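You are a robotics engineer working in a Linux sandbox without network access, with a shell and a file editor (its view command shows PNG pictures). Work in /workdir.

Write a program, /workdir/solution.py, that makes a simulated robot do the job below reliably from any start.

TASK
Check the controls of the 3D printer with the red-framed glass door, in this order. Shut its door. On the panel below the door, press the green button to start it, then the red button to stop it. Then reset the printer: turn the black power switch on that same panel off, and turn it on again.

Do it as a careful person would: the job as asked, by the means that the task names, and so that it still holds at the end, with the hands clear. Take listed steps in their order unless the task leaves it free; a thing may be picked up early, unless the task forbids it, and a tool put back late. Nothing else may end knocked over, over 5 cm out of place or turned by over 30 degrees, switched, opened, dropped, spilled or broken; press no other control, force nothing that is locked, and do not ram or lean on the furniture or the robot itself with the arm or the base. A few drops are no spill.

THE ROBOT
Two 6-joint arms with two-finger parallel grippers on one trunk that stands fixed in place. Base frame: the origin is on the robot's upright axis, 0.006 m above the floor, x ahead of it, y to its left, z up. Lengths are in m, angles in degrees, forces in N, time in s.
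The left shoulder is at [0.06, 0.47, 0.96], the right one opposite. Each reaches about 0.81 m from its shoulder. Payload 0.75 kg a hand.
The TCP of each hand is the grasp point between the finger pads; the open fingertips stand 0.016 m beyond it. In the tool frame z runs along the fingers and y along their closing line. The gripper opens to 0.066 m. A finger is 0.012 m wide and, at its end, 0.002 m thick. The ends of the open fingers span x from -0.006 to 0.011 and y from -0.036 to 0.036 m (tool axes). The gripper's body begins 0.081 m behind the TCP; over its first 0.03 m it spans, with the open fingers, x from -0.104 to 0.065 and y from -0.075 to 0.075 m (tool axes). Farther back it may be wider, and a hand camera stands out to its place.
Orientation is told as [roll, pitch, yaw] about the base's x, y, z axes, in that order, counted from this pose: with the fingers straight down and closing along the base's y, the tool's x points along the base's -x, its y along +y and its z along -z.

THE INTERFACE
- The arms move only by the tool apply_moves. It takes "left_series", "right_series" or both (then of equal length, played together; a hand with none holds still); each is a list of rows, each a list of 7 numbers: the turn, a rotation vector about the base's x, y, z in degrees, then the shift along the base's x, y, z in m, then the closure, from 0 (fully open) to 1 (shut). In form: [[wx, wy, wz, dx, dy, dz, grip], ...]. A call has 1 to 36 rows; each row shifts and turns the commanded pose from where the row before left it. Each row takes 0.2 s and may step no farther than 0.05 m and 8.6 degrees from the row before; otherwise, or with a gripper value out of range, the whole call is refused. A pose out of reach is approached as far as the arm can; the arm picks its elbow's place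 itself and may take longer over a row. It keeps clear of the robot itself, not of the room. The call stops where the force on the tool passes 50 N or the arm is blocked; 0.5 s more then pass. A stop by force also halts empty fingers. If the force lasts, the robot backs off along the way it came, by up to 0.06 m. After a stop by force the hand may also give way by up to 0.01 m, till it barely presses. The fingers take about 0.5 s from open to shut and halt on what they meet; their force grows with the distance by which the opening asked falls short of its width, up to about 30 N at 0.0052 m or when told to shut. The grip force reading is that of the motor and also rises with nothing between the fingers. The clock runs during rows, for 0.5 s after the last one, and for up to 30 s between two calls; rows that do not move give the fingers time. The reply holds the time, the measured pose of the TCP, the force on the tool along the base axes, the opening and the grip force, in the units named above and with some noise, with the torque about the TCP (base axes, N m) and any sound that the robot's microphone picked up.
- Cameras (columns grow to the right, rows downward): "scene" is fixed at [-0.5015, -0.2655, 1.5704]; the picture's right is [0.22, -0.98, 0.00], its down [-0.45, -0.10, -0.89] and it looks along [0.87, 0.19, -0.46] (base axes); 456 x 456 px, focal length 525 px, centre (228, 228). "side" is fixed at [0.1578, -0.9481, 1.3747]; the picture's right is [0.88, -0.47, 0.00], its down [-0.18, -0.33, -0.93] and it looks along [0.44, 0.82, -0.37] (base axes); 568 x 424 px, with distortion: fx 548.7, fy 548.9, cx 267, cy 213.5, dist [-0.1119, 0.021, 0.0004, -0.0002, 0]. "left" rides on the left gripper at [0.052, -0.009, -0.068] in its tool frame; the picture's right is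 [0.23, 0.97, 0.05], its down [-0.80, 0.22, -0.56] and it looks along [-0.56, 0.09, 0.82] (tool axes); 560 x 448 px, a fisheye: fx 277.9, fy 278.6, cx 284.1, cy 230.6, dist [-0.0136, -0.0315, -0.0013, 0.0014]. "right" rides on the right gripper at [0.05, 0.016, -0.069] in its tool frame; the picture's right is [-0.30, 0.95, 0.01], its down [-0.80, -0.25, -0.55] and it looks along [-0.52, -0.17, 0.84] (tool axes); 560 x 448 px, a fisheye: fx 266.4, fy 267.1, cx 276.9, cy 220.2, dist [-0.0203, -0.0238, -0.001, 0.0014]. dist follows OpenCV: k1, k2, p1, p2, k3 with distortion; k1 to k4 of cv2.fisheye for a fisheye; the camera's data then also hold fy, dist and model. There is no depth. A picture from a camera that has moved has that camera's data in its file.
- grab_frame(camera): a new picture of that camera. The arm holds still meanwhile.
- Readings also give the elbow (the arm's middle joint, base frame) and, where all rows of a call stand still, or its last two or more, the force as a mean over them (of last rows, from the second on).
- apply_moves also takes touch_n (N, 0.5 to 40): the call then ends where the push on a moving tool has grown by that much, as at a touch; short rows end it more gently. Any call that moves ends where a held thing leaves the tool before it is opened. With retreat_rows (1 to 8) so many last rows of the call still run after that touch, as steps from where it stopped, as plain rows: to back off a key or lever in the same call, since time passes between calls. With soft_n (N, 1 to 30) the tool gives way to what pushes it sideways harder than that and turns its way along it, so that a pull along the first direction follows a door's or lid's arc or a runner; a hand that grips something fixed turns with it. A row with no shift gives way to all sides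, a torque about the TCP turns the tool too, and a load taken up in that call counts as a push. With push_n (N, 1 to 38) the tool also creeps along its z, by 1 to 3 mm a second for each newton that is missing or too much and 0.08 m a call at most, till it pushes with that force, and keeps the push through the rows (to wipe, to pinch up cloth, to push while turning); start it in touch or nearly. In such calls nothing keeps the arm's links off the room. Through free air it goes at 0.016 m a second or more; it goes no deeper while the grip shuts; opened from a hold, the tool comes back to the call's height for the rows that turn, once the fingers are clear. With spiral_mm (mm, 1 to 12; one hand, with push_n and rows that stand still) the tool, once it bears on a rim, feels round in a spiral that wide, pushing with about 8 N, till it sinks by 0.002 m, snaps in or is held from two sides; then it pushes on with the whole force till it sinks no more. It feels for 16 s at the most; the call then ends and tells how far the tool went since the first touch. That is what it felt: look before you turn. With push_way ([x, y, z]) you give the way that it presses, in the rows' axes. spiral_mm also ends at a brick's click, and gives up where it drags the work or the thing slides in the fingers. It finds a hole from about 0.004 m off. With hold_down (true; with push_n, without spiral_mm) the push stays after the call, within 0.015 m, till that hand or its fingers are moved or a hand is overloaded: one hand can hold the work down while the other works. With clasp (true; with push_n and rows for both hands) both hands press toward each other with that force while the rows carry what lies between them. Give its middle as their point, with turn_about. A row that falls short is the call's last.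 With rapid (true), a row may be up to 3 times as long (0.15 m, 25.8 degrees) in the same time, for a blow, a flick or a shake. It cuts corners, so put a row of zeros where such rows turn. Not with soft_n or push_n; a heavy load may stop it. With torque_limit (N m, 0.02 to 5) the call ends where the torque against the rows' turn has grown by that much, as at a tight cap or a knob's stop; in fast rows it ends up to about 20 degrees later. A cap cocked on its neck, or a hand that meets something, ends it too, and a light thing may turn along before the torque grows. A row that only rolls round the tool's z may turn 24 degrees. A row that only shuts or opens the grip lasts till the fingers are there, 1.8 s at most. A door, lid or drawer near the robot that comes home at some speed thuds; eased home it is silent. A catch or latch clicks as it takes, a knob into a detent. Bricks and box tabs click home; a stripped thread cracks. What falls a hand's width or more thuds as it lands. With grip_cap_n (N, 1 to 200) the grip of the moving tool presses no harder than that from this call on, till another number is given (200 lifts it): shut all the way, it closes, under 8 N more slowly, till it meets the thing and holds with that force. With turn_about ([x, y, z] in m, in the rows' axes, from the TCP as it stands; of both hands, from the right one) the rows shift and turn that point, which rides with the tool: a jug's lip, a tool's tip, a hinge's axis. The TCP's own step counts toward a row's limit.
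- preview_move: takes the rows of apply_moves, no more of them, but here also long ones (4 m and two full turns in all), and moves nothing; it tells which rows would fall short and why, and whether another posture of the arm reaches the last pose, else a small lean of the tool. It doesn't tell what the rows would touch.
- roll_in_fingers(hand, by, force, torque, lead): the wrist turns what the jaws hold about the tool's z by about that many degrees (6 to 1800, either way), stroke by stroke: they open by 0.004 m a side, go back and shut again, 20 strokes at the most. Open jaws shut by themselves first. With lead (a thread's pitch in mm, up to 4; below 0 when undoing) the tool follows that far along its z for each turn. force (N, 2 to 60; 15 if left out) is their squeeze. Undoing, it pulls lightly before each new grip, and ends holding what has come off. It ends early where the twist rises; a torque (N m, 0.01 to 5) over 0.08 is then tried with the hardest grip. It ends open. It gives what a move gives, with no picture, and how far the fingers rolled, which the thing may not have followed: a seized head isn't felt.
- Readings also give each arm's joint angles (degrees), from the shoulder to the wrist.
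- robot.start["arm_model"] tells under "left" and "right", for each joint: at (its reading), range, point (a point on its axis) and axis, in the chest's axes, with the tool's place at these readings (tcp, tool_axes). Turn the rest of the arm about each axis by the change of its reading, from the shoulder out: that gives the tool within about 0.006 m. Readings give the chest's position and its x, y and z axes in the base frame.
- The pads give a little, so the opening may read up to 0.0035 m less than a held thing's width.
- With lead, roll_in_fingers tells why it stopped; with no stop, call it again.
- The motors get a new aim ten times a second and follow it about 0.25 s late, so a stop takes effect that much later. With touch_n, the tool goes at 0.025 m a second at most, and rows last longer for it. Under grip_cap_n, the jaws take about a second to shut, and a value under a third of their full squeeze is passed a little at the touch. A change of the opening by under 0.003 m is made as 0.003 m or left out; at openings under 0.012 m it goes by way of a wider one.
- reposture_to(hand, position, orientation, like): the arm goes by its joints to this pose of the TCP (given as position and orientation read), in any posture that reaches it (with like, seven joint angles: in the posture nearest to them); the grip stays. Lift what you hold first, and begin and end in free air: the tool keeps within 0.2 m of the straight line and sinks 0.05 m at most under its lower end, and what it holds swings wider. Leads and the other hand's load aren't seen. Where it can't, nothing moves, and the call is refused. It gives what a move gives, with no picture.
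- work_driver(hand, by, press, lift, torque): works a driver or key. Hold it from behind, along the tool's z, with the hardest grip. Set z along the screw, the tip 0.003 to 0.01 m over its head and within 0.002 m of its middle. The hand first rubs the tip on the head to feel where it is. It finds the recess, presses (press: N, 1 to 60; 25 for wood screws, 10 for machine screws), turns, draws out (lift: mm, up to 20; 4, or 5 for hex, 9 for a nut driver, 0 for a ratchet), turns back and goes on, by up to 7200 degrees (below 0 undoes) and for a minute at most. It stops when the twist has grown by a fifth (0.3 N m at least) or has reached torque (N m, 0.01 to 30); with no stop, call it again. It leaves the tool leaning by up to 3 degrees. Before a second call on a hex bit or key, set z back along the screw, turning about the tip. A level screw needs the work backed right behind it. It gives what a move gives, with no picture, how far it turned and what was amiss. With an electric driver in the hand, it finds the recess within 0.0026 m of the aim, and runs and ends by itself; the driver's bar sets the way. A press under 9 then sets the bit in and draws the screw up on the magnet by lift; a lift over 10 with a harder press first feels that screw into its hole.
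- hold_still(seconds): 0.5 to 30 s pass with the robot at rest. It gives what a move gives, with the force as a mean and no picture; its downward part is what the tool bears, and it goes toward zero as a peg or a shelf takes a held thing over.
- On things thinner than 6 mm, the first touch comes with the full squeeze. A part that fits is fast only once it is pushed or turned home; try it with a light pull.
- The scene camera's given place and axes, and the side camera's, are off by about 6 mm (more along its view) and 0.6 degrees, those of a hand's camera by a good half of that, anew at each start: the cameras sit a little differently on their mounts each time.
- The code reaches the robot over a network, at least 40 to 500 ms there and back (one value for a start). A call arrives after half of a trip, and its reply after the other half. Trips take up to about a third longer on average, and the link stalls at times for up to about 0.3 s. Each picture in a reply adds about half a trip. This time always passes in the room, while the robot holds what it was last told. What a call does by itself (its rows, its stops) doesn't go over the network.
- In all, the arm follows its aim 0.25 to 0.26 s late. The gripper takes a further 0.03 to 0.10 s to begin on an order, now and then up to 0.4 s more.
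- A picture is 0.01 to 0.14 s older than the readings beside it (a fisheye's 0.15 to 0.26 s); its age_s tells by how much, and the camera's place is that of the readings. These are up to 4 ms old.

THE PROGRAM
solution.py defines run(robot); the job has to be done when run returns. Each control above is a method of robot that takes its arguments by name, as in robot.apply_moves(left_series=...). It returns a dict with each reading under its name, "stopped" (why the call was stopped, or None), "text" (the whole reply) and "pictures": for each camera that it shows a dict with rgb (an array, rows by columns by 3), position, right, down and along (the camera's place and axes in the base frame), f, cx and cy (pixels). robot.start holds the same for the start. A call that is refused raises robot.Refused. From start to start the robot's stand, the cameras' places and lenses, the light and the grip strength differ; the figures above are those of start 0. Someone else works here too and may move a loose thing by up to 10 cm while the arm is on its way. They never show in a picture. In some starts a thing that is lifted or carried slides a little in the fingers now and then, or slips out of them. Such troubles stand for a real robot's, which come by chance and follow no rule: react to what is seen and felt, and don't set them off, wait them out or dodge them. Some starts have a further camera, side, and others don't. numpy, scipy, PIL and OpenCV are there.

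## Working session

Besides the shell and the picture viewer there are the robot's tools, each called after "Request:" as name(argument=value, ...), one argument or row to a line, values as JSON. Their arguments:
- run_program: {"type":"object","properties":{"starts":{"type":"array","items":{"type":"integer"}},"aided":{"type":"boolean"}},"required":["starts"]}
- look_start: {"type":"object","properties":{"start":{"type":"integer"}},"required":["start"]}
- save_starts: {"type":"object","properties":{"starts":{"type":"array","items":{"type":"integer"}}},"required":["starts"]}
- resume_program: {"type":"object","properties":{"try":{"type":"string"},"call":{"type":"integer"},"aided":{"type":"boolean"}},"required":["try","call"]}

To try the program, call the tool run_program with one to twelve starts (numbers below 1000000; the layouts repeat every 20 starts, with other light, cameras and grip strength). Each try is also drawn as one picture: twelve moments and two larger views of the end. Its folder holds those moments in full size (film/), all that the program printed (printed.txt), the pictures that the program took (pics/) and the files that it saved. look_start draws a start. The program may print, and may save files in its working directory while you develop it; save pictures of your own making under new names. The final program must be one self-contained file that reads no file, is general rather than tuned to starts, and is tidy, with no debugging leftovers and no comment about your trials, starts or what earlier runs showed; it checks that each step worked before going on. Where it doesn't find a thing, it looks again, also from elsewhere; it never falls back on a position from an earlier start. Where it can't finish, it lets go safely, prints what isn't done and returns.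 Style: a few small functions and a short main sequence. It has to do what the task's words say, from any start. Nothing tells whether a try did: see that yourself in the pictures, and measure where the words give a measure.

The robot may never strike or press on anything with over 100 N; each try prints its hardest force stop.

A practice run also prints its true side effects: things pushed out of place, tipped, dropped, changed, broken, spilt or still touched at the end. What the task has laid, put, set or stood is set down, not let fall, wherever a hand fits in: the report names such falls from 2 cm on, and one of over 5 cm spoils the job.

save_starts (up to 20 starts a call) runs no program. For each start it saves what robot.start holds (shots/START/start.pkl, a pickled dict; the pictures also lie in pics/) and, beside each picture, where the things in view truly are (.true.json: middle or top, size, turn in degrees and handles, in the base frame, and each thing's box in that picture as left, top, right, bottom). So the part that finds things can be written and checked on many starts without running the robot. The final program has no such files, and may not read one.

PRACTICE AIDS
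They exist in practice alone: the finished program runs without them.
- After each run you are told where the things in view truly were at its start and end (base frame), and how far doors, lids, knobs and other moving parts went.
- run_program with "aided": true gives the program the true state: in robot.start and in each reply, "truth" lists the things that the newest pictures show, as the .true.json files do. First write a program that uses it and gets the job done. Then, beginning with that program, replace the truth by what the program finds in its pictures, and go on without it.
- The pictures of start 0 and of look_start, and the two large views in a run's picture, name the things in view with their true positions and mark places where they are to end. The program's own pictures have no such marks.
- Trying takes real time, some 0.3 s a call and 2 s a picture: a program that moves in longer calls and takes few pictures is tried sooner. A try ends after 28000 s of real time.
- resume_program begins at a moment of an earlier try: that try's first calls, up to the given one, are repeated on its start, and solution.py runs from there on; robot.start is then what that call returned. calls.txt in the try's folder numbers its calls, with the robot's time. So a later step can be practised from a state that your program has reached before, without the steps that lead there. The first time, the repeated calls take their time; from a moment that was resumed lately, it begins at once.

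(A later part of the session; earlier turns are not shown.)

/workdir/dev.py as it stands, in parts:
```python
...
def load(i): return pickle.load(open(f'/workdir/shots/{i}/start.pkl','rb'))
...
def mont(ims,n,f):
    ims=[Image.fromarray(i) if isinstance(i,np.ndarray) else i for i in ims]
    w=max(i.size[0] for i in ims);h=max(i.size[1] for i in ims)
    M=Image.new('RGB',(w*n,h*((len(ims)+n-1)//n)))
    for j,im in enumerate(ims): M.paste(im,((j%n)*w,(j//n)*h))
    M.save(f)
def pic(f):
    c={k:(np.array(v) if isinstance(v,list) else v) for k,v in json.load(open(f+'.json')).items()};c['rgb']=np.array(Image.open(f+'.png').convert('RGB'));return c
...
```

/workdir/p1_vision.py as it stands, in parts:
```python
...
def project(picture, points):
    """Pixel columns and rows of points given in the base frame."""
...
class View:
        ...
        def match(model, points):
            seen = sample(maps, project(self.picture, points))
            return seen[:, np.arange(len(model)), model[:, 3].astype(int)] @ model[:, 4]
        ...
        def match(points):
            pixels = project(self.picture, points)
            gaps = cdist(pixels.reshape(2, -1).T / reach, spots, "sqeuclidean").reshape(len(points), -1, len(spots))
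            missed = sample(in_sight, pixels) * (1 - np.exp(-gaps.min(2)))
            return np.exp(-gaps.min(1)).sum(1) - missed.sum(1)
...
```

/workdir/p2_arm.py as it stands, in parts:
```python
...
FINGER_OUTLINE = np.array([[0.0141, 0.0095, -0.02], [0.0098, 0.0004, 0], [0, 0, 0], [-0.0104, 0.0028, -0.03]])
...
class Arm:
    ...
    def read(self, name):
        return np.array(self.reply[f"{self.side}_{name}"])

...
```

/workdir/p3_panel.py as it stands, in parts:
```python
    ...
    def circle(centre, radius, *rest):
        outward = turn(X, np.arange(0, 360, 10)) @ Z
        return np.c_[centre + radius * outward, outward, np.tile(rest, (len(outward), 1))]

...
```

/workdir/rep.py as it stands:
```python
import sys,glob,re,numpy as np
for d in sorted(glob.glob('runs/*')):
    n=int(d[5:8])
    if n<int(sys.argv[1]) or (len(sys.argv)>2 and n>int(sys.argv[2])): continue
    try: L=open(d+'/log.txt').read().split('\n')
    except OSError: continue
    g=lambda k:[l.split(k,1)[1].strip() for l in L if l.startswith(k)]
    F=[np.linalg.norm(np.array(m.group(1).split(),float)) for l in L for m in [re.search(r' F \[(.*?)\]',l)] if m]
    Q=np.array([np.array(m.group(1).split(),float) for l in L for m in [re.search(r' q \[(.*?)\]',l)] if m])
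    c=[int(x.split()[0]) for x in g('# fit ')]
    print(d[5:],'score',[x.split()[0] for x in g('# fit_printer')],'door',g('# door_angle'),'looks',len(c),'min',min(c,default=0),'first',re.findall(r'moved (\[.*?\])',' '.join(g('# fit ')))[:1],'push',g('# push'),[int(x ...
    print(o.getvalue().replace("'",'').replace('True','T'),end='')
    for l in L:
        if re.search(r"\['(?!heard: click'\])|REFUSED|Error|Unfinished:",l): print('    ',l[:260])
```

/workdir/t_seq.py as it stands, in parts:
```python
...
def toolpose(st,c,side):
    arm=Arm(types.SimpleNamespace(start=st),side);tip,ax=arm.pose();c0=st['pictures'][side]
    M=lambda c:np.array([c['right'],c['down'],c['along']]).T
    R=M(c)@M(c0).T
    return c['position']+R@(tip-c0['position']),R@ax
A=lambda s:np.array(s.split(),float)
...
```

Request:
run_program(
  starts=[12,13,14,15,16,17,18,19],
)

```text
start 12: the program ran to its end; ended at 221 s after 153 calls; force stops 0; side effects: none; picture: runs/012_start12/film.png
truly, at the start (base frame, m): test printer door middle [0.356, 0.138, 1.091], turned to 81.6 degrees (shut 0.0, open 110.0); test printer print cube button middle [0.548, -0.064, 0.864], slid to -0.0 (shut 0.0, open 0.004); test printer stop button middle [0.541, -0.132, 0.864], slid to -0.0 (shut 0.0, open 0.004); test printer power switch middle [0.526, -0.198, 0.864], turned to 90.0 degrees (shut 0.0, open 90.0)
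truly, at the end (base frame, m): test printer door middle [0.561, -0.061, 1.091], turned to -0.0 degrees (shut 0.0, open 110.0); test printer print cube button middle [0.548, -0.064, 0.864], slid to -0.0 (shut 0.0, open 0.004); test printer stop button middle [0.541, -0.132, 0.864], slid to -0.0 (shut 0.0, open 0.004); test printer power switch middle [0.526, -0.198, 0.864], turned to 90.0 degrees (shut 0.0, open 90.0); viewing booth lamp dial middle [0.623, 0.774, 1.269], turned to 0.0 degrees (shut 0.0, open 150.0); filament spool middle [0.581, -0.597, 0.847], turned 76.0 degrees
truly, parts that move: test printer door turns from 0 (shut) to 110 (open) degrees: 81.6 at the start, 0 to 81.6 on the way, -0 at the end; test printer print cube button slides from 0 (shut) to 4 (open) mm: -0 at the start, -0 to 4 on the way, -0 at the end; test printer stop button slides from 0 (shut) to 4 (open) mm: -0 at the start, -0 to 4 on the way, -0 at the end; test printer power switch turns from 0 (shut) to 90 (open) degrees: 90 at the start, -0 to 90 on the way, 90 at the end; test printer print head slides from 0 (shut) to 260 (open) mm: 0 at the start, 0 to 0 on the way, 0 at the end; viewing booth lamp dial turns from 0 (shut) to 150 (open) degrees: 0 at the start, 0 to 0 on the way, 0 at the end

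start 13: the program ran to its end; ended at 235 s after 142 calls; force stops 0; side effects: none; picture: runs/012_start13/film.png
truly, at the start (base frame, m): test printer door middle [0.36, 0.178, 1.098], turned to 79.1 degrees (shut 0.0, open 110.0); test printer print cube button middle [0.568, 0.004, 0.87], slid to -0.0 (shut 0.0, open 0.004); test printer stop button middle [0.569, -0.063, 0.87], slid to -0.0 (shut 0.0, open 0.004); test printer power switch middle [0.56, -0.131, 0.87], turned to 90.0 degrees (shut 0.0, open 90.0)
truly, at the end (base frame, m): test printer door middle [0.581, 0.009, 1.098], turned to -0.0 degrees (shut 0.0, open 110.0); test printer print cube button middle [0.568, 0.004, 0.87], slid to -0.0 (shut 0.0, open 0.004); test printer stop button middle [0.569, -0.063, 0.87], slid to -0.0 (shut 0.0, open 0.004); test printer power switch middle [0.56, -0.131, 0.87], turned to 90.0 degrees (shut 0.0, open 90.0)
truly, parts that move: test printer door turns from 0 (shut) to 110 (open) degrees: 79.1 at the start, -0 to 79.1 on the way, -0 at the end; test printer print cube button slides from 0 (shut) to 4 (open) mm: -0 at the start, -0 to 4 on the way, -0 at the end; test printer stop button slides from 0 (shut) to 4 (open) mm: -0 at the start, -0 to 4 on the way, -0 at the end; test printer power switch turns from 0 (shut) to 90 (open) degrees: 90 at the start, -0 to 90 on the way, 90 at the end; test printer print head slides from 0 (shut) to 260 (open) mm: 0 at the start, 0 to 0 on the way, 0 at the end

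start 14: the program ran to its end; ended at 241 s after 137 calls; force stops 0; side effects: none; picture: runs/012_start14/film.png
truly, at the start (base frame, m): test printer door middle [0.525, -0.301, 1.105], turned to 71.3 degrees (shut 0.0, open 110.0); test printer print cube button middle [0.589, -0.539, 0.878], slid to -0.0 (shut 0.0, open 0.004); test printer stop button middle [0.547, -0.592, 0.878], slid to -0.0 (shut 0.0, open 0.004); test printer power switch middle [0.497, -0.639, 0.878], turned to 90.0 degrees (shut 0.0, open 90.0)
truly, at the end (base frame, m): test printer door middle [0.602, -0.544, 1.105], turned to -0.0 degrees (shut 0.0, open 110.0); test printer print cube button middle [0.589, -0.539, 0.878], slid to -0.0 (shut 0.0, open 0.004); test printer stop button middle [0.547, -0.592, 0.878], slid to -0.0 (shut 0.0, open 0.004); test printer power switch middle [0.497, -0.639, 0.878], turned to 90.0 degrees (shut 0.0, open 90.0)
truly, parts that move: test printer door turns from 0 (shut) to 110 (open) degrees: 71.3 at the start, -0 to 71.3 on the way, -0 at the end; test printer print cube button slides from 0 (shut) to 4 (open) mm: -0 at the start, -0 to 4 on the way, -0 at the end; test printer stop button slides from 0 (shut) to 4 (open) mm: -0 at the start, -0 to 4 on the way, -0 at the end; test printer power switch turns from 0 (shut) to 90 (open) degrees: 90 at the start, -0 to 90 on the way, 90 at the end; test printer print head slides from 0 (shut) to 260 (open) mm: 0 at the start, 0 to 0 on the way, 0 at the end

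start 15: the program ran to its end; ended at 226 s after 143 calls; force stops 0; side effects: none; picture: runs/012_start15/film.png
truly, at the start (base frame, m): test printer door middle [0.556, -0.348, 1.1], turned to 59.4 degrees (shut 0.0, open 110.0); test printer print cube button middle [0.607, -0.549, 0.873], slid to -0.0 (shut 0.0, open 0.004); test printer stop button middle [0.559, -0.596, 0.873], slid to -0.0 (shut 0.0, open 0.004); test printer power switch middle [0.505, -0.638, 0.873], turned to 90.0 degrees (shut 0.0, open 90.0)
truly, at the end (base frame, m): test printer door middle [0.619, -0.555, 1.1], turned to -0.0 degrees (shut 0.0, open 110.0); test printer print cube button middle [0.607, -0.549, 0.873], slid to -0.0 (shut 0.0, open 0.004); test printer stop button middle [0.559, -0.596, 0.873], slid to -0.0 (shut 0.0, open 0.004); test printer power switch middle [0.505, -0.638, 0.873], turned to 90.0 degrees (shut 0.0, open 90.0)
truly, parts that move: test printer door turns from 0 (shut) to 110 (open) degrees: 59.4 at the start, 0 to 59.4 on the way, -0 at the end; test printer print cube button slides from 0 (shut) to 4 (open) mm: -0 at the start, -0 to 4 on the way, -0 at the end; test printer stop button slides from 0 (shut) to 4 (open) mm: -0 at the start, -0 to 4 on the way, -0 at the end; test printer power switch turns from 0 (shut) to 90 (open) degrees: 90 at the start, -0 to 90 on the way, 90 at the end; test printer print head slides from 0 (shut) to 260 (open) mm: 0 at the start, 0 to 0 on the way, 0 at the end

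start 16: the program ran to its end; ended at 239 s after 143 calls; force stops 0; side effects: none; picture: runs/012_start16/film.png
truly, at the start (base frame, m): test printer door middle [0.495, -0.173, 1.098], turned to 54.4 degrees (shut 0.0, open 110.0); test printer print cube button middle [0.57, -0.348, 0.871], slid to -0.0 (shut 0.0, open 0.004); test printer stop button middle [0.528, -0.401, 0.871], slid to -0.0 (shut 0.0, open 0.004); test printer power switch middle [0.478, -0.448, 0.871], turned to 90.0 degrees (shut 0.0, open 90.0)
truly, at the end (base frame, m): test printer door middle [0.583, -0.353, 1.098], turned to 0.0 degrees (shut 0.0, open 110.0); test printer print cube button middle [0.57, -0.348, 0.871], slid to -0.0 (shut 0.0, open 0.004); test printer stop button middle [0.528, -0.401, 0.871], slid to -0.0 (shut 0.0, open 0.004); test printer power switch middle [0.478, -0.448, 0.871], turned to 90.0 degrees (shut 0.0, open 90.0)
truly, parts that move: test printer door turns from 0 (shut) to 110 (open) degrees: 54.4 at the start, 0 to 54.4 on the way, 0 at the end; test printer print cube button slides from 0 (shut) to 4 (open) mm: -0 at the start, -0 to 4 on the way, -0 at the end; test printer stop button slides from 0 (shut) to 4 (open) mm: -0 at the start, -0 to 4 on the way, -0 at the end; test printer power switch turns from 0 (shut) to 90 (open) degrees: 90 at the start, -0 to 90 on the way, 90 at the end; test printer print head slides from 0 (shut) to 260 (open) mm: 0 at the start, 0 to 0 on the way, 0 at the end

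start 17: the program ran to its end; ended at 161 s after 89 calls; force stops 4, the hardest at 50 N; side effects: none; picture: runs/012_start17/film.png
truly, at the start (base frame, m): test printer door middle [0.399, 0.235, 1.099], turned to 89.2 degrees (shut 0.0, open 110.0); test printer print cube button middle [0.604, 0.015, 0.872], slid to -0.0 (shut 0.0, open 0.004); test printer stop button middle [0.602, -0.052, 0.872], slid to -0.0 (shut 0.0, open 0.004); test printer power switch middle [0.591, -0.12, 0.872], turned to 90.0 degrees (shut 0.0, open 90.0)
truly, at the end (base frame, m): test printer door middle [0.618, 0.019, 1.099], turned to -0.0 degrees (shut 0.0, open 110.0); test printer print cube button middle [0.604, 0.015, 0.872], slid to -0.0 (shut 0.0, open 0.004); test printer stop button middle [0.602, -0.052, 0.872], slid to -0.0 (shut 0.0, open 0.004); test printer power switch middle [0.591, -0.12, 0.872], turned to 90.0 degrees (shut 0.0, open 90.0)
truly, parts that move: test printer door turns from 0 (shut) to 110 (open) degrees: 89.2 at the start, -0 to 89.2 on the way, -0 at the end; test printer print cube button slides from 0 (shut) to 4 (open) mm: -0 at the start, -0 to -0 on the way, -0 at the end; test printer stop button slides from 0 (shut) to 4 (open) mm: -0 at the start, -0 to -0 on the way, -0 at the end; test printer power switch turns from 0 (shut) to 90 (open) degrees: 90 at the start, 90 to 90 on the way, 90 at the end; test printer print head slides from 0 (shut) to 260 (open) mm: 0 at the start, 0 to 0 on the way, 0 at the end
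Not done: shut the door, press the green button, press the red button, turn the switch off, turn the switch on, draw the hand back. Reason: the door didn't latch.

start 18: the program ran to its end; ended at 241 s after 147 calls; force stops 1, the hardest at 50 N; side effects: none; picture: runs/012_start18/film.png
truly, at the start (base frame, m): test printer door middle [0.383, 0.213, 1.102], turned to 84.1 degrees (shut 0.0, open 110.0); test printer print cube button middle [0.585, 0.011, 0.875], slid to -0.0 (shut 0.0, open 0.004); test printer stop button middle [0.582, -0.057, 0.875], slid to -0.0 (shut 0.0, open 0.004); test printer power switch middle [0.57, -0.124, 0.875], turned to 90.0 degrees (shut 0.0, open 90.0)
truly, at the end (base frame, m): test printer door middle [0.598, 0.014, 1.102], turned to 0.0 degrees (shut 0.0, open 110.0); test printer print cube button middle [0.585, 0.011, 0.875], slid to -0.0 (shut 0.0, open 0.004); test printer stop button middle [0.582, -0.057, 0.875], slid to -0.0 (shut 0.0, open 0.004); test printer power switch middle [0.57, -0.124, 0.875], turned to 90.0 degrees (shut 0.0, open 90.0)
truly, parts that move: test printer door turns from 0 (shut) to 110 (open) degrees: 84.1 at the start, 0 to 84.1 on the way, 0 at the end; test printer print cube button slides from 0 (shut) to 4 (open) mm: -0 at the start, -0 to 4 on the way, -0 at the end; test printer stop button slides from 0 (shut) to 4 (open) mm: -0 at the start, -0 to 4 on the way, -0 at the end; test printer power switch turns from 0 (shut) to 90 (open) degrees: 90 at the start, -0 to 90 on the way, 90 at the end; test printer print head slides from 0 (shut) to 260 (open) mm: 0 at the start, 0 to 0 on the way, 0 at the end

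start 19: the program ran to its end; ended at 251 s after 153 calls; force stops 0; side effects: none; picture: runs/012_start19/film.png
truly, at the start (base frame, m): test printer door middle [0.386, 0.199, 1.097], turned to 80.9 degrees (shut 0.0, open 110.0); test printer print cube button middle [0.584, 0.005, 0.869], slid to -0.0 (shut 0.0, open 0.004); test printer stop button middle [0.58, -0.062, 0.869], slid to -0.0 (shut 0.0, open 0.004); test printer power switch middle [0.566, -0.129, 0.869], turned to 90.0 degrees (shut 0.0, open 90.0)
truly, at the end (base frame, m): test printer door middle [0.597, 0.008, 1.097], turned to -0.0 degrees (shut 0.0, open 110.0); test printer print cube button middle [0.584, 0.005, 0.869], slid to -0.0 (shut 0.0, open 0.004); test printer stop button middle [0.58, -0.062, 0.869], slid to -0.0 (shut 0.0, open 0.004); test printer power switch middle [0.566, -0.129, 0.869], turned to 90.0 degrees (shut 0.0, open 90.0)
truly, parts that move: test printer door turns from 0 (shut) to 110 (open) degrees: 80.9 at the start, -0 to 80.9 on the way, -0 at the end; test printer print cube button slides from 0 (shut) to 4 (open) mm: -0 at the start, -0 to 4 on the way, -0 at the end; test printer stop button slides from 0 (shut) to 4 (open) mm: -0 at the start, -0 to 4 on the way, -0 at the end; test printer power switch turns from 0 (shut) to 90 (open) degrees: 90 at the start, -0 to 90 on the way, 90 at the end; test printer print head slides from 0 (shut) to 260 (open) mm: 0 at the start, 0 to 0 on the way, 0 at the end
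```

```bash
cd /workdir && python3 rep.py 12; cat runs/012_start17/log.txt | grep -v glide | cut -c1-140 | head -100
```

```text
012_start12 score [104, 141] door [24.4, 6.4] looks 14 min 94 first [[ 0.6 -15. 16.9]] push [T [5 0 0], T [-1 0 -1], T [-2 1 0]] [] sw [45, -45, -45, 45] Fmax 36 elb 134.0
012_start13 score [158, 187] door [13.4, 9.2] looks 12 min 88 first [[-18.3 6.8 12.2]] push [T [ 3 -1 0], T [ 0 -1 -3], T [ 0 0 -1]] [] sw [45, -45, -45, 45] Fmax 38 elb 125.0
012_start14 score [116, 197] door [5.6] looks 12 min 124 first [[ -9.1 -14.9 14.9]] push [T [ 3 -1 0], T [ 0 1 -2], T [ 0 1 -2]] [] sw [45, -42, -42, 45] Fmax 32 elb 160.0
012_start15 score [130, 207] door [7.9] looks 15 min 125 first [[-12.1 27.1 9.8]] push [T [2 0 2], T [ 0 0 -2], T [0 2 0]] [] sw [45, -42, -42, 45] Fmax 37 elb 155.0
012_start16 score [84, 155] door [7.1] looks 13 min 125 first [[-6.9 27.1 21.9]] push [T [ 2 0 -1], T [ 1 0 -1], T [ 0 -3 -1]] [] sw [48, -42, -42, 45] Fmax 30 elb 144.0
012_start17 score [117, 142] door [14.9, -0.3] looks 1 min 352 first [[-21.2 10.6 7.1]] push [False [-13 1 -2], False [-13 -1 -1], False [-13 1 0]] [] sw [] Fmax 48 elb 123.0
     32 repos r 0 t 84 p [ 545.5 -176.9 1057.8] q [ 35 10 107 45 -18 -23] F [ 1 4 -4] M [ 10 -7 -12] w 0.0 ['heard: click', 'stopped (right hand): the force on the tool passed its limit at 50 N (the readings are from after the stop); the commanded pose is now the m
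     RETRY Unfinished: Unfinished('stopped (right hand): the force on the tool passed its limit at 50 N (the readings are from after the stop); the commanded pose is now the measured one')
     52 apply r 1 t 109 p [ 592.6 -154.4 931.2] q [ 44 37 89 77 -45 -54] F [-3 2 4] M [ 3 10 16] w 1.9 ['stopped in row 1 (right hand): the force on the tool passed its limit at 50 N (the readings are from after the stop); the commanded pose is now the measured one
     65 apply r 1 t 128 p [ 592.4 -156.6 931.7] q [ 43 37 89 77 -45 -53] F [-5 -2 3] M [ 0 7 27] w 0.3 ['stopped in row 1 (right hand): the force on the tool passed its limit at 50 N (the readings are from after the stop); the commanded pose is now the measured one
     78 apply r 1 t 146 p [ 592.5 -154.6 933. ] q [ 44 37 89 77 -45 -53] F [-7 -1 2] M [ 1 6 24] w 0.3 ['stopped in row 1 (right hand): the force on the tool passed its limit at 50 N (the readings are from after the stop); the commanded pose is now the measured one
     RETRY Unfinished: Unfinished("the door didn't latch")
012_start18 score [123, 159] door [12.1, 6.4] looks 11 min 95 first [[-4.2 -8.7 3.4]] push [T [ 3 -1 -2], T [-4 3 -2], T [ 0 1 -1]] [] sw [45, -42, -42, 45] Fmax 48 elb 119.0
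     84 apply r 1 t 150 p [566.1 23.3 877.6] q [ 57 64 46 94 -52 -73] F [-4 0 1] M [11 5 18] w 1.1 ['stopped in row 1 (right hand): the force on the tool passed its limit at 50 N (the readings are from after the stop); the commanded pose is now the measured one']
012_start19 score [125, 157] door [14.8, 6.0] looks 13 min 90 first [[-1.3 0.3 5.5]] push [T [ 2 1 -4], T [ 0 2 -2], T [ 0 0 -1]] [] sw [45, -42, -45, 45] Fmax 40 elb 119.0
1 apply r 2 t 1 p [ 264.8 -118.9 1157.1] q [ 60 15 51 0 115 60] F [ -5 -9 -11] M [ 31 -21 -5] w 0.0
2 apply l 2 t 3 p [ 300.2 470.3 1157.9] q [ 0 -19 91 0 109 0] F [0 1 1] M [13 -1 2] w 0.0
# fit_printer 117 [614 243 915] -1.7 89.0
3 repos r 0 t 15 p [ 339.9 -233.9 1175.8] q [ 40 2 65 0 107 40] F [13 11 15] M [-10 36 1] w 0.0
4 repos r 0 t 16 p [ 354.3 -361.8 1192.5] q [ 20 -14 80 0 99 20] F [11 5 13] M [-20 30 -5] w 0.0
5 repos r 0 t 17 p [ 321.7 -469. 1191.2] q [ 0 -29 95 0 90 0] F [ 8 2 12] M [-9 38 -7] w 0.0
6 pic right
# fit_printer 142 [614 245 917] -1.8 88.9
# plan_swing left [14]
7 repos l 0 t 35 p [ 290.8 419.8 1147.9] q [ 4 -28 101 10 96 -12] F [10 1 9] M [14 37 0] w 0.0
8 repos l 0 t 36 p [ 273.1 359.9 1144.2] q [ 10 -37 111 20 83 -25] F [8 0 9] M [ 24 33 -10] w 0.0
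9 repos l 0 t 37 p [ 219. 327. 1182.9] q [ 16 -54 120 29 72 -37] F [6 1 9] M [ 29 35 -11] w 0.0
10 apply l 36 t 45 p [ 278.4 38.7 1179.6] q [63 -7 92 1 41 0] F [ -5 13 -10] M [-36 -14 -2] w 0.0
11 apply l 36 t 53 p [ 458.6 -115. 1174.1] q [ 58 40 32 -11 40 12] F [-5 7 0] M [30 32 0] w 0.0
12 apply l 6 t 54 p [ 490.4 -125.3 1170.2] q [ 56 43 32 -12 27 14] F [-7 10 1] M [41 21 6] w 0.0
13 apply l 8 t 57 p [ 460.7 -116.7 1143.8] q [ 58 41 34 -11 41 12] F [ 0 1 -7] M [-21 -29 -6] w 0.0
14 pic scene
# door_angle 14.9
15 repos l 0 t 59 p [ 470.4 -19.6 1241.5] q [ 52 25 42 -10 48 11] F [ 15 -22 12] M [-25 -31 0] w 0.0
16 repos l 0 t 60 p [ 439.2 102.8 1346.8] q [ 47 6 50 -10 55 10] F [ 11 -14 14] M [-23 -29 3] w 0.0
17 repos l 0 t 61 p [ 441.7 313. 1272.2] q [ 25 -11 73 -5 70 4] F [11 -5 10] M [-10 -35 3] w 0.0
18 repos l 0 t 62 p [ 323.5 468.8 1191. ] q [ 0 -29 95 0 90 0] F [10 -2 8] M [ 7 -38 7] w 0.0
# plan_swing left [14]
# plan_swing right [5]
19 repos r 0 t 65 p [ 394.6 -392.5 1185.7] q [ 17 -19 91 -7 78 10] F [ -9 -4 -11] M [-4 38 0] w 0.0
20 repos r 0 t 66 p [ 435.1 -269.7 1185.8] q [ 34 -10 87 -15 64 20] F [-10 -8 -10] M [-13 38 -6] w 0.0
21 repos r 0 t 67 p [ 426.5 -119.9 1176.4] q [ 51 0 82 -23 51 30] F [ -8 -11 -9] M [-17 30 -7] w 0.0
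22 apply r 13 t 70 p [ 548.6 -152.6 1174.2] q [ 38 13 67 -18 47 21] F [-17 -11 -10] M [-28 27 -14] w 0.0
23 apply r 8 t 73 p [ 493.3 -134.7 1165.6] q [ 44 7 77 -24 47 29] F [14 12 7] M [ 24 -15 16] w 0.0
24 pic scene
# door_angle -0.3
25 repos r 0 t 75 p [ 486.7 -283.1 1172. ] q [ 30 -3 83 -16 61 20] F [14 8 8] M [ 9 -32 5] w 0.0
26 repos r 0 t 76 p [ 420.4 -401.9 1187.5] q [ 15 -16 88 -8 76 10] F [12 3 10] M [ 0 -31 -3] w 0.0
27 repos r 0 t 77 p [ 323.5 -469.7 1191.7] q [ 0 -29 95 0 90 0] F [ 9 1 10] M [ -1 -32 -6] w 0.0
# swing_door DONE
# attitude_at [ 1 16 1]
28 repos r 0 t 79 p [ 415.3 -379.3 1162.8] q [ 9 -19 98 10 67 -5] F [2 0 9] M [-14 36 4] w 0.0
29 repos r 0 t 80 p [ 473.6 -279.1 1129.7] q [ 19 -10 101 20 42 -10] F [4 0 8] M [-22 28 6] w 0.0
30 repos r 0 t 82 p [ 501.9 -193.8 1089.1] q [ 28 0 104 30 19 -16] F [3 0 7] M [-19 27 20] w 0.0
31 repos r 0 t 83 p [ 535.2 -178.5 1069.8] q [ 33 6 107 42 -6 -23] F [ 3 -27 22] M [-3 12 5] w 0.0
32 repos r 0 t 84 p [ 545.5 -176.9 1057.8] q [ 35 10 107 45 -18 -23] F [ 1 4 -4] M [ 10 -7 -12] w 0.0 ['heard: click', 'stopped (right hand)
RETRY Unfinished: Unfinished('stopped (right hand): the force on the tool passed its limit at 50 N (the readings are from after the stop); t
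# attitude_at [ 1 16 1]
33 repos r 0 t 86 p [415.6 -66.4 994.8] q [ 53 10 115 46 -16 -26] F [4 0 4] M [-5 -3 7] w 0.0
34 repos r 0 t 88 p [262. -12.2 938.9] q [ 71 10 123 46 -16 -28] F [2 3 4] M [ 12 -7 -19] w 0.0
35 repos r 0 t 89 p [421.9 -65.7 953.9] q [ 58 18 114 58 -33 -30] F [ -7 -12 3] M [-9 23 37] w 0.0
36 repos r 0 t 90 p [ 473. -125.7 883.3] q [ 55 32 112 60 -52 -32] F [ -8 -11 6] M [ 3 29 27] w 0.0
37 apply r 2 t 91 p [ 473.5 -126.1 883. ] q [ 55 33 112 60 -53 -32] F [-6 -8 6] M [ 1 38 13] w 65.9
38 pic right
# camera_error [ 3.7 4.5 10. ]
39 apply r 2 t 93 p [ 473.5 -126.1 883. ] q [ 55 33 112 60 -53 -32] F [-7 -8 5] M [ 3 -11 -10] w 0.0
40 pic right
# fit 352 tip [-134.3 -361.5 -30.9] moved [-21.2 10.6 7.1] rot [ 1.1 -0.3 -2.1]
# face_panel DONE
# attitude_at [ 1 16 1]
41 apply r 7 t 95 p [ 470.3 -149.2 928.8] q [ 56 27 110 79 -57 -44] F [ 0 -3 -8] M [ 8 16 36] w 0.0
# go [-134 -385 19] err [-1.1 -1.9 -3.9]
42 apply r 26 t 101 p [ 590.5 -155. 931.7] q [ 44 36 90 76 -45 -53] F [-14 -12 4] M [-14 -29 -21] w 0.0
# go [ -15 -385 19] err [-0.1 0.7 -1.4]
43 apply r 1 t 102 p [ 591.2 -155. 931.2] q [ 44 37 90 76 -45 -53] F [-14 -12 2] M [-12 -29 -23] w 0.0
44 apply r 1 t 103 p [ 592. -154.9 931.7] q [ 43 37 90 76 -45 -53] F [-14 -10 4] M [-12 -28 -22] w 0.0
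45 apply r 1 t 104 p [ 592.2 -154.9 931.5] q [ 43 37 90 76 -45 -53] F [-15 -12 4] M [ -6 -20 -31] w 0.0
46 apply r 1 t 104 p [ 592.3 -154.8 931.5] q [ 43 37 90 76 -45 -53] F [-21 -13 4] M [-16 -31 -27] w 0.0
47 apply r 1 t 105 p [ 592.5 -154.7 931.3] q [ 43 37 89 76 -45 -53] F [-28 -19 6] M [-14 -22 -6] w 0.0
48 apply r 1 t 106 p [ 592.7 -154.7 931.2] q [ 43 37 89 76 -45 -53] F [-29 -18 8] M [-14 -17 -18] w 0.0
49 apply r 1 t 107 p [ 592.8 -154.6 931.2] q [ 43 37 89 76 -45 -53] F [-34 -21 7] M [-17 -17 -2] w 0.0
50 apply r 1 t 108 p [ 593. -154.5 931.1] q [ 43 37 89 76 -45 -53] F [-40 -24 8] M [-18 -14 -6] w 0.0
51 apply r 1 t 108 p [ 593. -154.4 931.1] q [ 43 37 89 77 -45 -54] F [-41 -24 8] M [-19 -20 -11] w 0.0
52 apply r 1 t 109 p [ 592.6 -154.4 931.2] q [ 44 37 89 77 -45 -54] F [-3 2 4] M [ 3 10 16] w 1.9 ['stopped in row 1 (right hand): the force
53 repos r 0 t 110 p [ 592.3 -154.3 931.4] q [ 44 37 89 77 -45 -54] F [-2 -1 0] M [ 1 -2 -7] w 0.5
# push False [-13 1 -2]
54 apply r 6 t 112 p [ 545.6 -154.5 928.6] q [ 48 32 98 76 -50 -48] F [13 12 -6] M [ 8 30 26] w 0.0
# go [ -60 -385 19] err [ 0. -2.1 -4.3]
55 apply r 9 t 114 p [ 472.2 -148.1 933.8] q [ 56 26 109 79 -56 -44] F [10 12 -8] M [ 2 21 35] w 0.0
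# go [-134 -385 19] err [ 0.7 -0.6 1.1]
56 apply r 25 t 120 p [ 590.3 -156.7 932.3] q [ 43 36 90 76 -45 -52] F [-14 -11 3] M [-14 -28 -19] w 0.0
# go [ -15 -385 19] err [-0.2 -1.1 -0.8]
57 apply r 1 t 121 p [ 592. -157.1 931.6] q [ 43 36 90 76 -45 -52] F [-16 -12 3] M [-18 -26 -27] w 0.0
58 apply r 1 t 122 p [ 592.1 -157. 931.6] q [ 43 36 90 76 -45 -52] F [-16 -12 4] M [-14 -27 -28] w 0.3
59 apply r 1 t 123 p [ 592.2 -156.9 931.5] q [ 43 36 90 76 -45 -53] F [-21 -15 4] M [-20 -28 -20] w 0.3
60 apply r 1 t 124 p [ 592.2 -156.9 931.5] q [ 43 36 90 76 -45 -53] F [-22 -14 5] M [-18 -30 -30] w 0.3
61 apply r 1 t 124 p [ 592.4 -156.8 931.4] q [ 43 36 90 76 -45 -53] F [-28 -17 5] M [-19 -27 -20] w 0.3
62 apply r 1 t 125 p [ 592.4 -156.8 931.4] q [ 43 36 90 76 -45 -53] F [-28 -16 6] M [-14 -32 -33] w 0.3
63 apply r 1 t 126 p [ 592.6 -156.7 931.5] q [ 43 36 90 76 -45 -53] F [-35 -19 7] M [-27 -37 -30] w 0.3
64 apply r 1 t 127 p [ 592.7 -156.6 931.5] q [ 43 37 90 77 -45 -53] F [-39 -22 8] M [-26 -22 -14] w 0.3
65 apply r 1 t 128 p [ 592.4 -156.6 931.7] q [ 43 37 89 77 -45 -53] F [-5 -2 3] M [ 0 7 27] w 0.3 ['stopped in row 1 (right hand): the force
66 repos r 0 t 128 p [ 592.2 -156.6 931.8] q [ 43 37 89 77 -45 -54] F [-3 -2 0] M [ 5 3 31] w 0.3
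# push False [-13 -1 -1]
67 apply r 6 t 130 p [ 544.9 -152. 929.4] q [ 48 32 98 76 -49 -49] F [12 12 -6] M [14 33 21] w 0.0
# go [ -60 -385 19] err [-0.9 0.4 -3.6]
68 apply r 9 t 133 p [ 472.1 -149. 934.6] q [ 56 26 110 78 -56 -43] F [10 12 -8] M [ 1 19 38] w 0.0
# go [-134 -385 19] err [ 0.7 -1.4 2. ]
69 apply r 25 t 139 p [ 591.7 -154.7 934.2] q [ 44 36 90 75 -45 -52] F [-13 -12 3] M [-14 -27 -24] w 0.0
# go [ -15 -385 19] err [1.1 1.1 1.2]
70 apply r 1 t 139 p [ 592.2 -155.2 933.3] q [ 43 37 90 75 -45 -52] F [-15 -12 3] M [ -8 -24 -27] w 0.0
71 apply r 1 t 140 p [ 592.2 -155.2 933.3] q [ 43 37 90 75 -45 -52] F [-14 -13 3] M [ -8 -27 -23] w 0.0
72 apply r 1 t 141 p [ 592.4 -155. 933.2] q [ 43 37 90 76 -45 -52] F [-22 -14 5] M [-15 -25 -23] w 0.3
73 apply r 1 t 142 p [ 592.6 -154.9 933.1] q [ 43 37 89 76 -45 -53] F [-27 -19 6] M [-17 -18 -10] w 0.3
74 apply r 1 t 142 p [ 592.6 -154.8 933.1] q [ 43 37 89 76 -45 -53] F [-28 -17 6] M [-14 -24 -25] w 0.3
75 apply r 1 t 143 p [ 592.7 -154.7 932.9] q [ 43 37 89 76 -45 -53] F [-33 -20 6] M [-25 -31 -28] w 0.3
```

View /workdir/runs/012_start17/film.png

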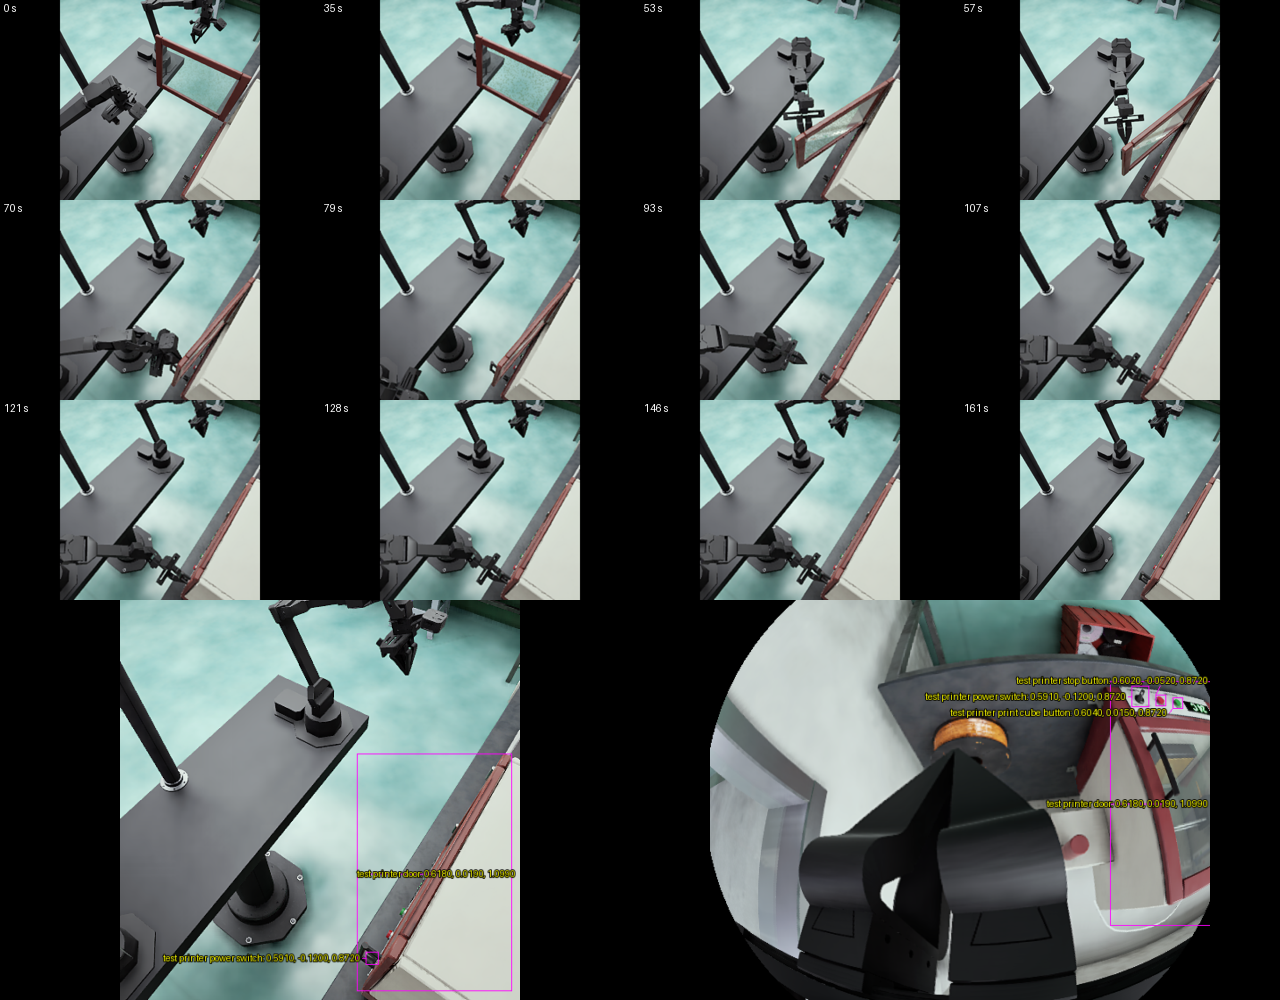

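```bash
cd /workdir && grep -h camera_error runs/01[12]*/log.txt | tr '\n' ' '; ls runs/012_start17/pics/*.png; cat t_tip*.py | head -60; cat > t_ce.py <<'E'
from t_seq import *
def finger_pics(d):
    i=int(d.split('start')[1]);L=open(d+'/log.txt').read().split('\n')
    fs=[f for f in sorted(glob.glob(d+'/pics/*.png')) if '/000_' not in f];k=-1;w=.066
    for l in L:
        if re.match(r'\d+ pic',l): k+=1
        elif m:=re.search(r' w (\S+)',l): w=float(m[1])/1000
        elif l.startswith('# camera_error'):
            side=fs[k].split('_')[-1][:-4];c=pic(fs[k][:-4])
            yield c,toolpose(load(i),c,side),w,A(re.search(r'\[(.*)\]',l)[1])/1000,side
def draw(c,tp,w,ce,S=2):
    im=cv2.resize(c['rgb'],None,fx=S,fy=S,interpolation=cv2.INTER_CUBIC)
    for s in(1,-1):
        P=(FINGER_OUTLINE+w/2*Y)*[1,s,1];P=np.linspace(P[:-1],P[1:],9).reshape(-1,3)-ce
        for p in project(c,tp[0]+P@tp[1].T).T: cv2.circle(im,tuple(int((v+.5)*S) for v in p),1,(255,0,255),-1)
    return im
if __name__=='__main__':
    ims=[]
    for d in sys.argv[1:]:
        for c,tp,w,ce,side in finger_pics('runs/'+d):
            ims.append(draw(c,tp,w,ce)[100:700]);print(d,ce*1000,(c['position']-tp[0])@tp[1]*1000)
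    mont(ims,1,'pics/a.png')
E
python3 t_ce.py 012_start17 012_start13
```

```text
# camera_error [ 3.8 -5.7 5.5] # camera_error [-2.2 -1.3 -2.5] # camera_error [-2.1 -0.8 9. ] # camera_error [-0.2 1. 4.7] # camera_error [ 2.1 -2.1 -0.3] # camera_error [-0.6 -2.4 0.5] # camera_error [-2.3 0.4 5.4] # camera_error [-3.5 2.7 4. ] # camera_error [ 4.2 3.3 -4.9] # camera_error [-3.5 2.9 3.8] # camera_error [-0.8 -0.9 2.2] # camera_error [-3.9 -5.1 -0.1] # camera_error [ 1.2 -2. 4.6] # camera_error [-1.8 -0.8 8.5] # camera_error [ 3. 0. -2.6] # camera_error [ 3.7 4.5 10. ] # camera_error [-4.9 -0.3 -1.9] # camera_error [-3.3 0.3 0.4] runs/012_start17/pics/000_left.png
runs/012_start17/pics/000_right.png
runs/012_start17/pics/000_scene.png
runs/012_start17/pics/000_side.png
runs/012_start17/pics/007_right.png
runs/012_start17/pics/018_scene.png
runs/012_start17/pics/030_scene.png
runs/012_start17/pics/046_right.png
runs/012_start17/pics/049_right.png
from t_panel import *
def toolpic(i):
    st=load(i);arm=Arm(types.SimpleNamespace(start=st),'right');tip,ax=arm.pose();c=dict(st['pictures']['right'])
    c['position']=(c['position']-tip)@ax
    for k in('right','down','along'):c[k]=c[k]@ax
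    return c
if __name__=='__main__':
  C=[toolpic(i) for i in range(60)]
  P=np.array([c['position'] for c in C])*1000;print(P.mean(0),P.std(0),P.min(0),P.max(0))
  ims=[]
  for i in(0,1,4,5,9,8,12,33):
    c=C[i];u,v=project(c,np.zeros(3)).astype(int);u-=130;v-=50
    im=cv2.resize((255*(c['rgb'][v:v+130,u:u+260]/255)**.6).astype(np.uint8),None,fx=3,fy=3,interpolation=cv2.INTER_CUBIC)
    for x,col in((.006,(255,0,0)),(0,(0,255,0)),(-.006,(0,0,255))):
        for y in(-.033,.033):
            p=(project(c,np.array([x,y,0]))-[u,v]+.5)*3-.5;cv2.circle(im,tuple(np.round(p).astype(int)),2,col,-1)
    ims.append(im)
  mont(ims,2,'pics/a.png')
from t_tip import *
C=[toolpic(i) for i in range(60)]
def corners(m,s):
    ax,az,bx,bz,cx,dx,dy,th,cy=m
    return np.array([[ax+dx,.033+th+dy,az-.02],[ax,.033+th,az],[ax,.033,az],[bx,.033,bz],[bx+cx,.033+cy,bz-.03]])*[1,s,1]
def model(m):
    P=[];T=[]
    for s in(-1,1):
        c=corners(m,s)
        for a,b in((0,1),(2,3),(3,4)):
            P.append(np.linspace(c[a],c[b],12)[1:-1]);T.append(np.tile(s*(c[b]-c[a])/np.linalg.norm(c[b]-c[a]),(10,1)))
    return np.vstack(P),np.vstack(T)
c=C[0];u,v=project(c,np.zeros(3)).astype(int);u-=130;v-=50
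px=lambda p:(np.array(p)+.5)/3-.5+[u,v]
def r0(m):
    L,R=project(c,corners(m,-1)).T,project(c,corners(m,1)).T
    cr=lambda a,b,p:((b-a)[0]*(p-a)[1]-(b-a)[1]*(p-a)[0])/np.linalg.norm(b-a)
    return np.r_[L[2]-px((143,155)),L[3]-px((172,212)),R[2]-px((645,12)),R[3]-px((655,80)),cr(L[3],L[4],px((135,388))),cr(R[3],R[4],px((780,320))),cr(L[1],L[0],px((0,240))),cr(R[1],R[0],px((780,45))),(m-m0)*100]
m0=np.array([.011,0,.001,0,-.005,0,.01,.0015,.002]);m=least_squares(r0,m0).x;print(m*1000)
Gs=[np.log(c['rgb'].astype(np.float32).max(2)+20) for c in C]
def geom(c,m,d):
    P,T=model(m);p=project(c,P-d);t=project(c,P-d+.001*T)-p;t/=np.linalg.norm(t,axis=0);return p,np.array([-t[1],t[0]])
def coarse(c,g,m):
    p,n=geom(c,m,0);gb=cv2.GaussianBlur(g,(0,0),1.5);P=model(m)[0]
    def score(ds):
        p=project(c,P-ds[:,None]);d=sample(gb,p+2.5*n[:,None])-sample(gb,p-2.5*n[:,None])
        return np.tanh(d/.25).sum(1)
    d=evolve(score,RANDOM.normal(0,.005,(4000,3)));return d,score(d[None])[0]
for it in range(2):
    R=[coarse(c,g,m) for c,g in zip(C,Gs)];D=np.array([r[0] for r in R]);print('scores',np.sort([r[1] for r in R])[[0,1,2,3,10,30,59]])
    E=[]
    for c,g,d in zip(C,Gs,D):
        p,n=geom(c,m,d);st=np.arange(-4,4.1,.25);sl=gaussian_filter1d(sample(g,p[...,None]+n[...,None]*st),3,order=1,mode='nearest');E.append((p+n*st[sl.argmax(1)],n))
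    def res(x):
        P=model(x[:9])[0];Dd=x[9:].reshape(-1,3)
        return np.concatenate([np.sum(n*(project(c,P-d)-p),0) for c,d,(p,n) in zip(C,Dd,E)]+[Dd.mean(0)[:2]/.0001,[(max(x[1],x[3]))/.0001],(x[:9]-m0)/.01])
    f=least_squares(res,np.r_[m,D.ravel()],x_scale=.001,loss='soft_l1',max_nfev=12);m=f.x[:9];D=f.x[9:].reshape(-1,3)
    print(m*1000,'res',np.median(abs(f.fun)),'mean',D.mean(0)*1000,'std',D.std(0)*1000,'max',abs(D).max(0)*1000)
for i in(0,1,4,5,9,8):print(i,D[i]*1000)
from t_tip import *
ims=[]
for run,i,ks,w in[('007',1,(-1,-2,-7),.0281),('008',0,(-1,-2),.0281),('008',4,(-1,-2),.0281),('008',5,(-1,),.0277),('008',9,(-1,-2),.0281),('004',8,(1,),.066),('004',9,(1,),.066),('003',0,(1,2),.066)]:
012_start17 [ 3.7  4.5 10. ] [ 50.6  17.  -88. ]
012_start13 [-3.9 -5.1 -0.1] [ 53.2   9.7 -84.5]
```

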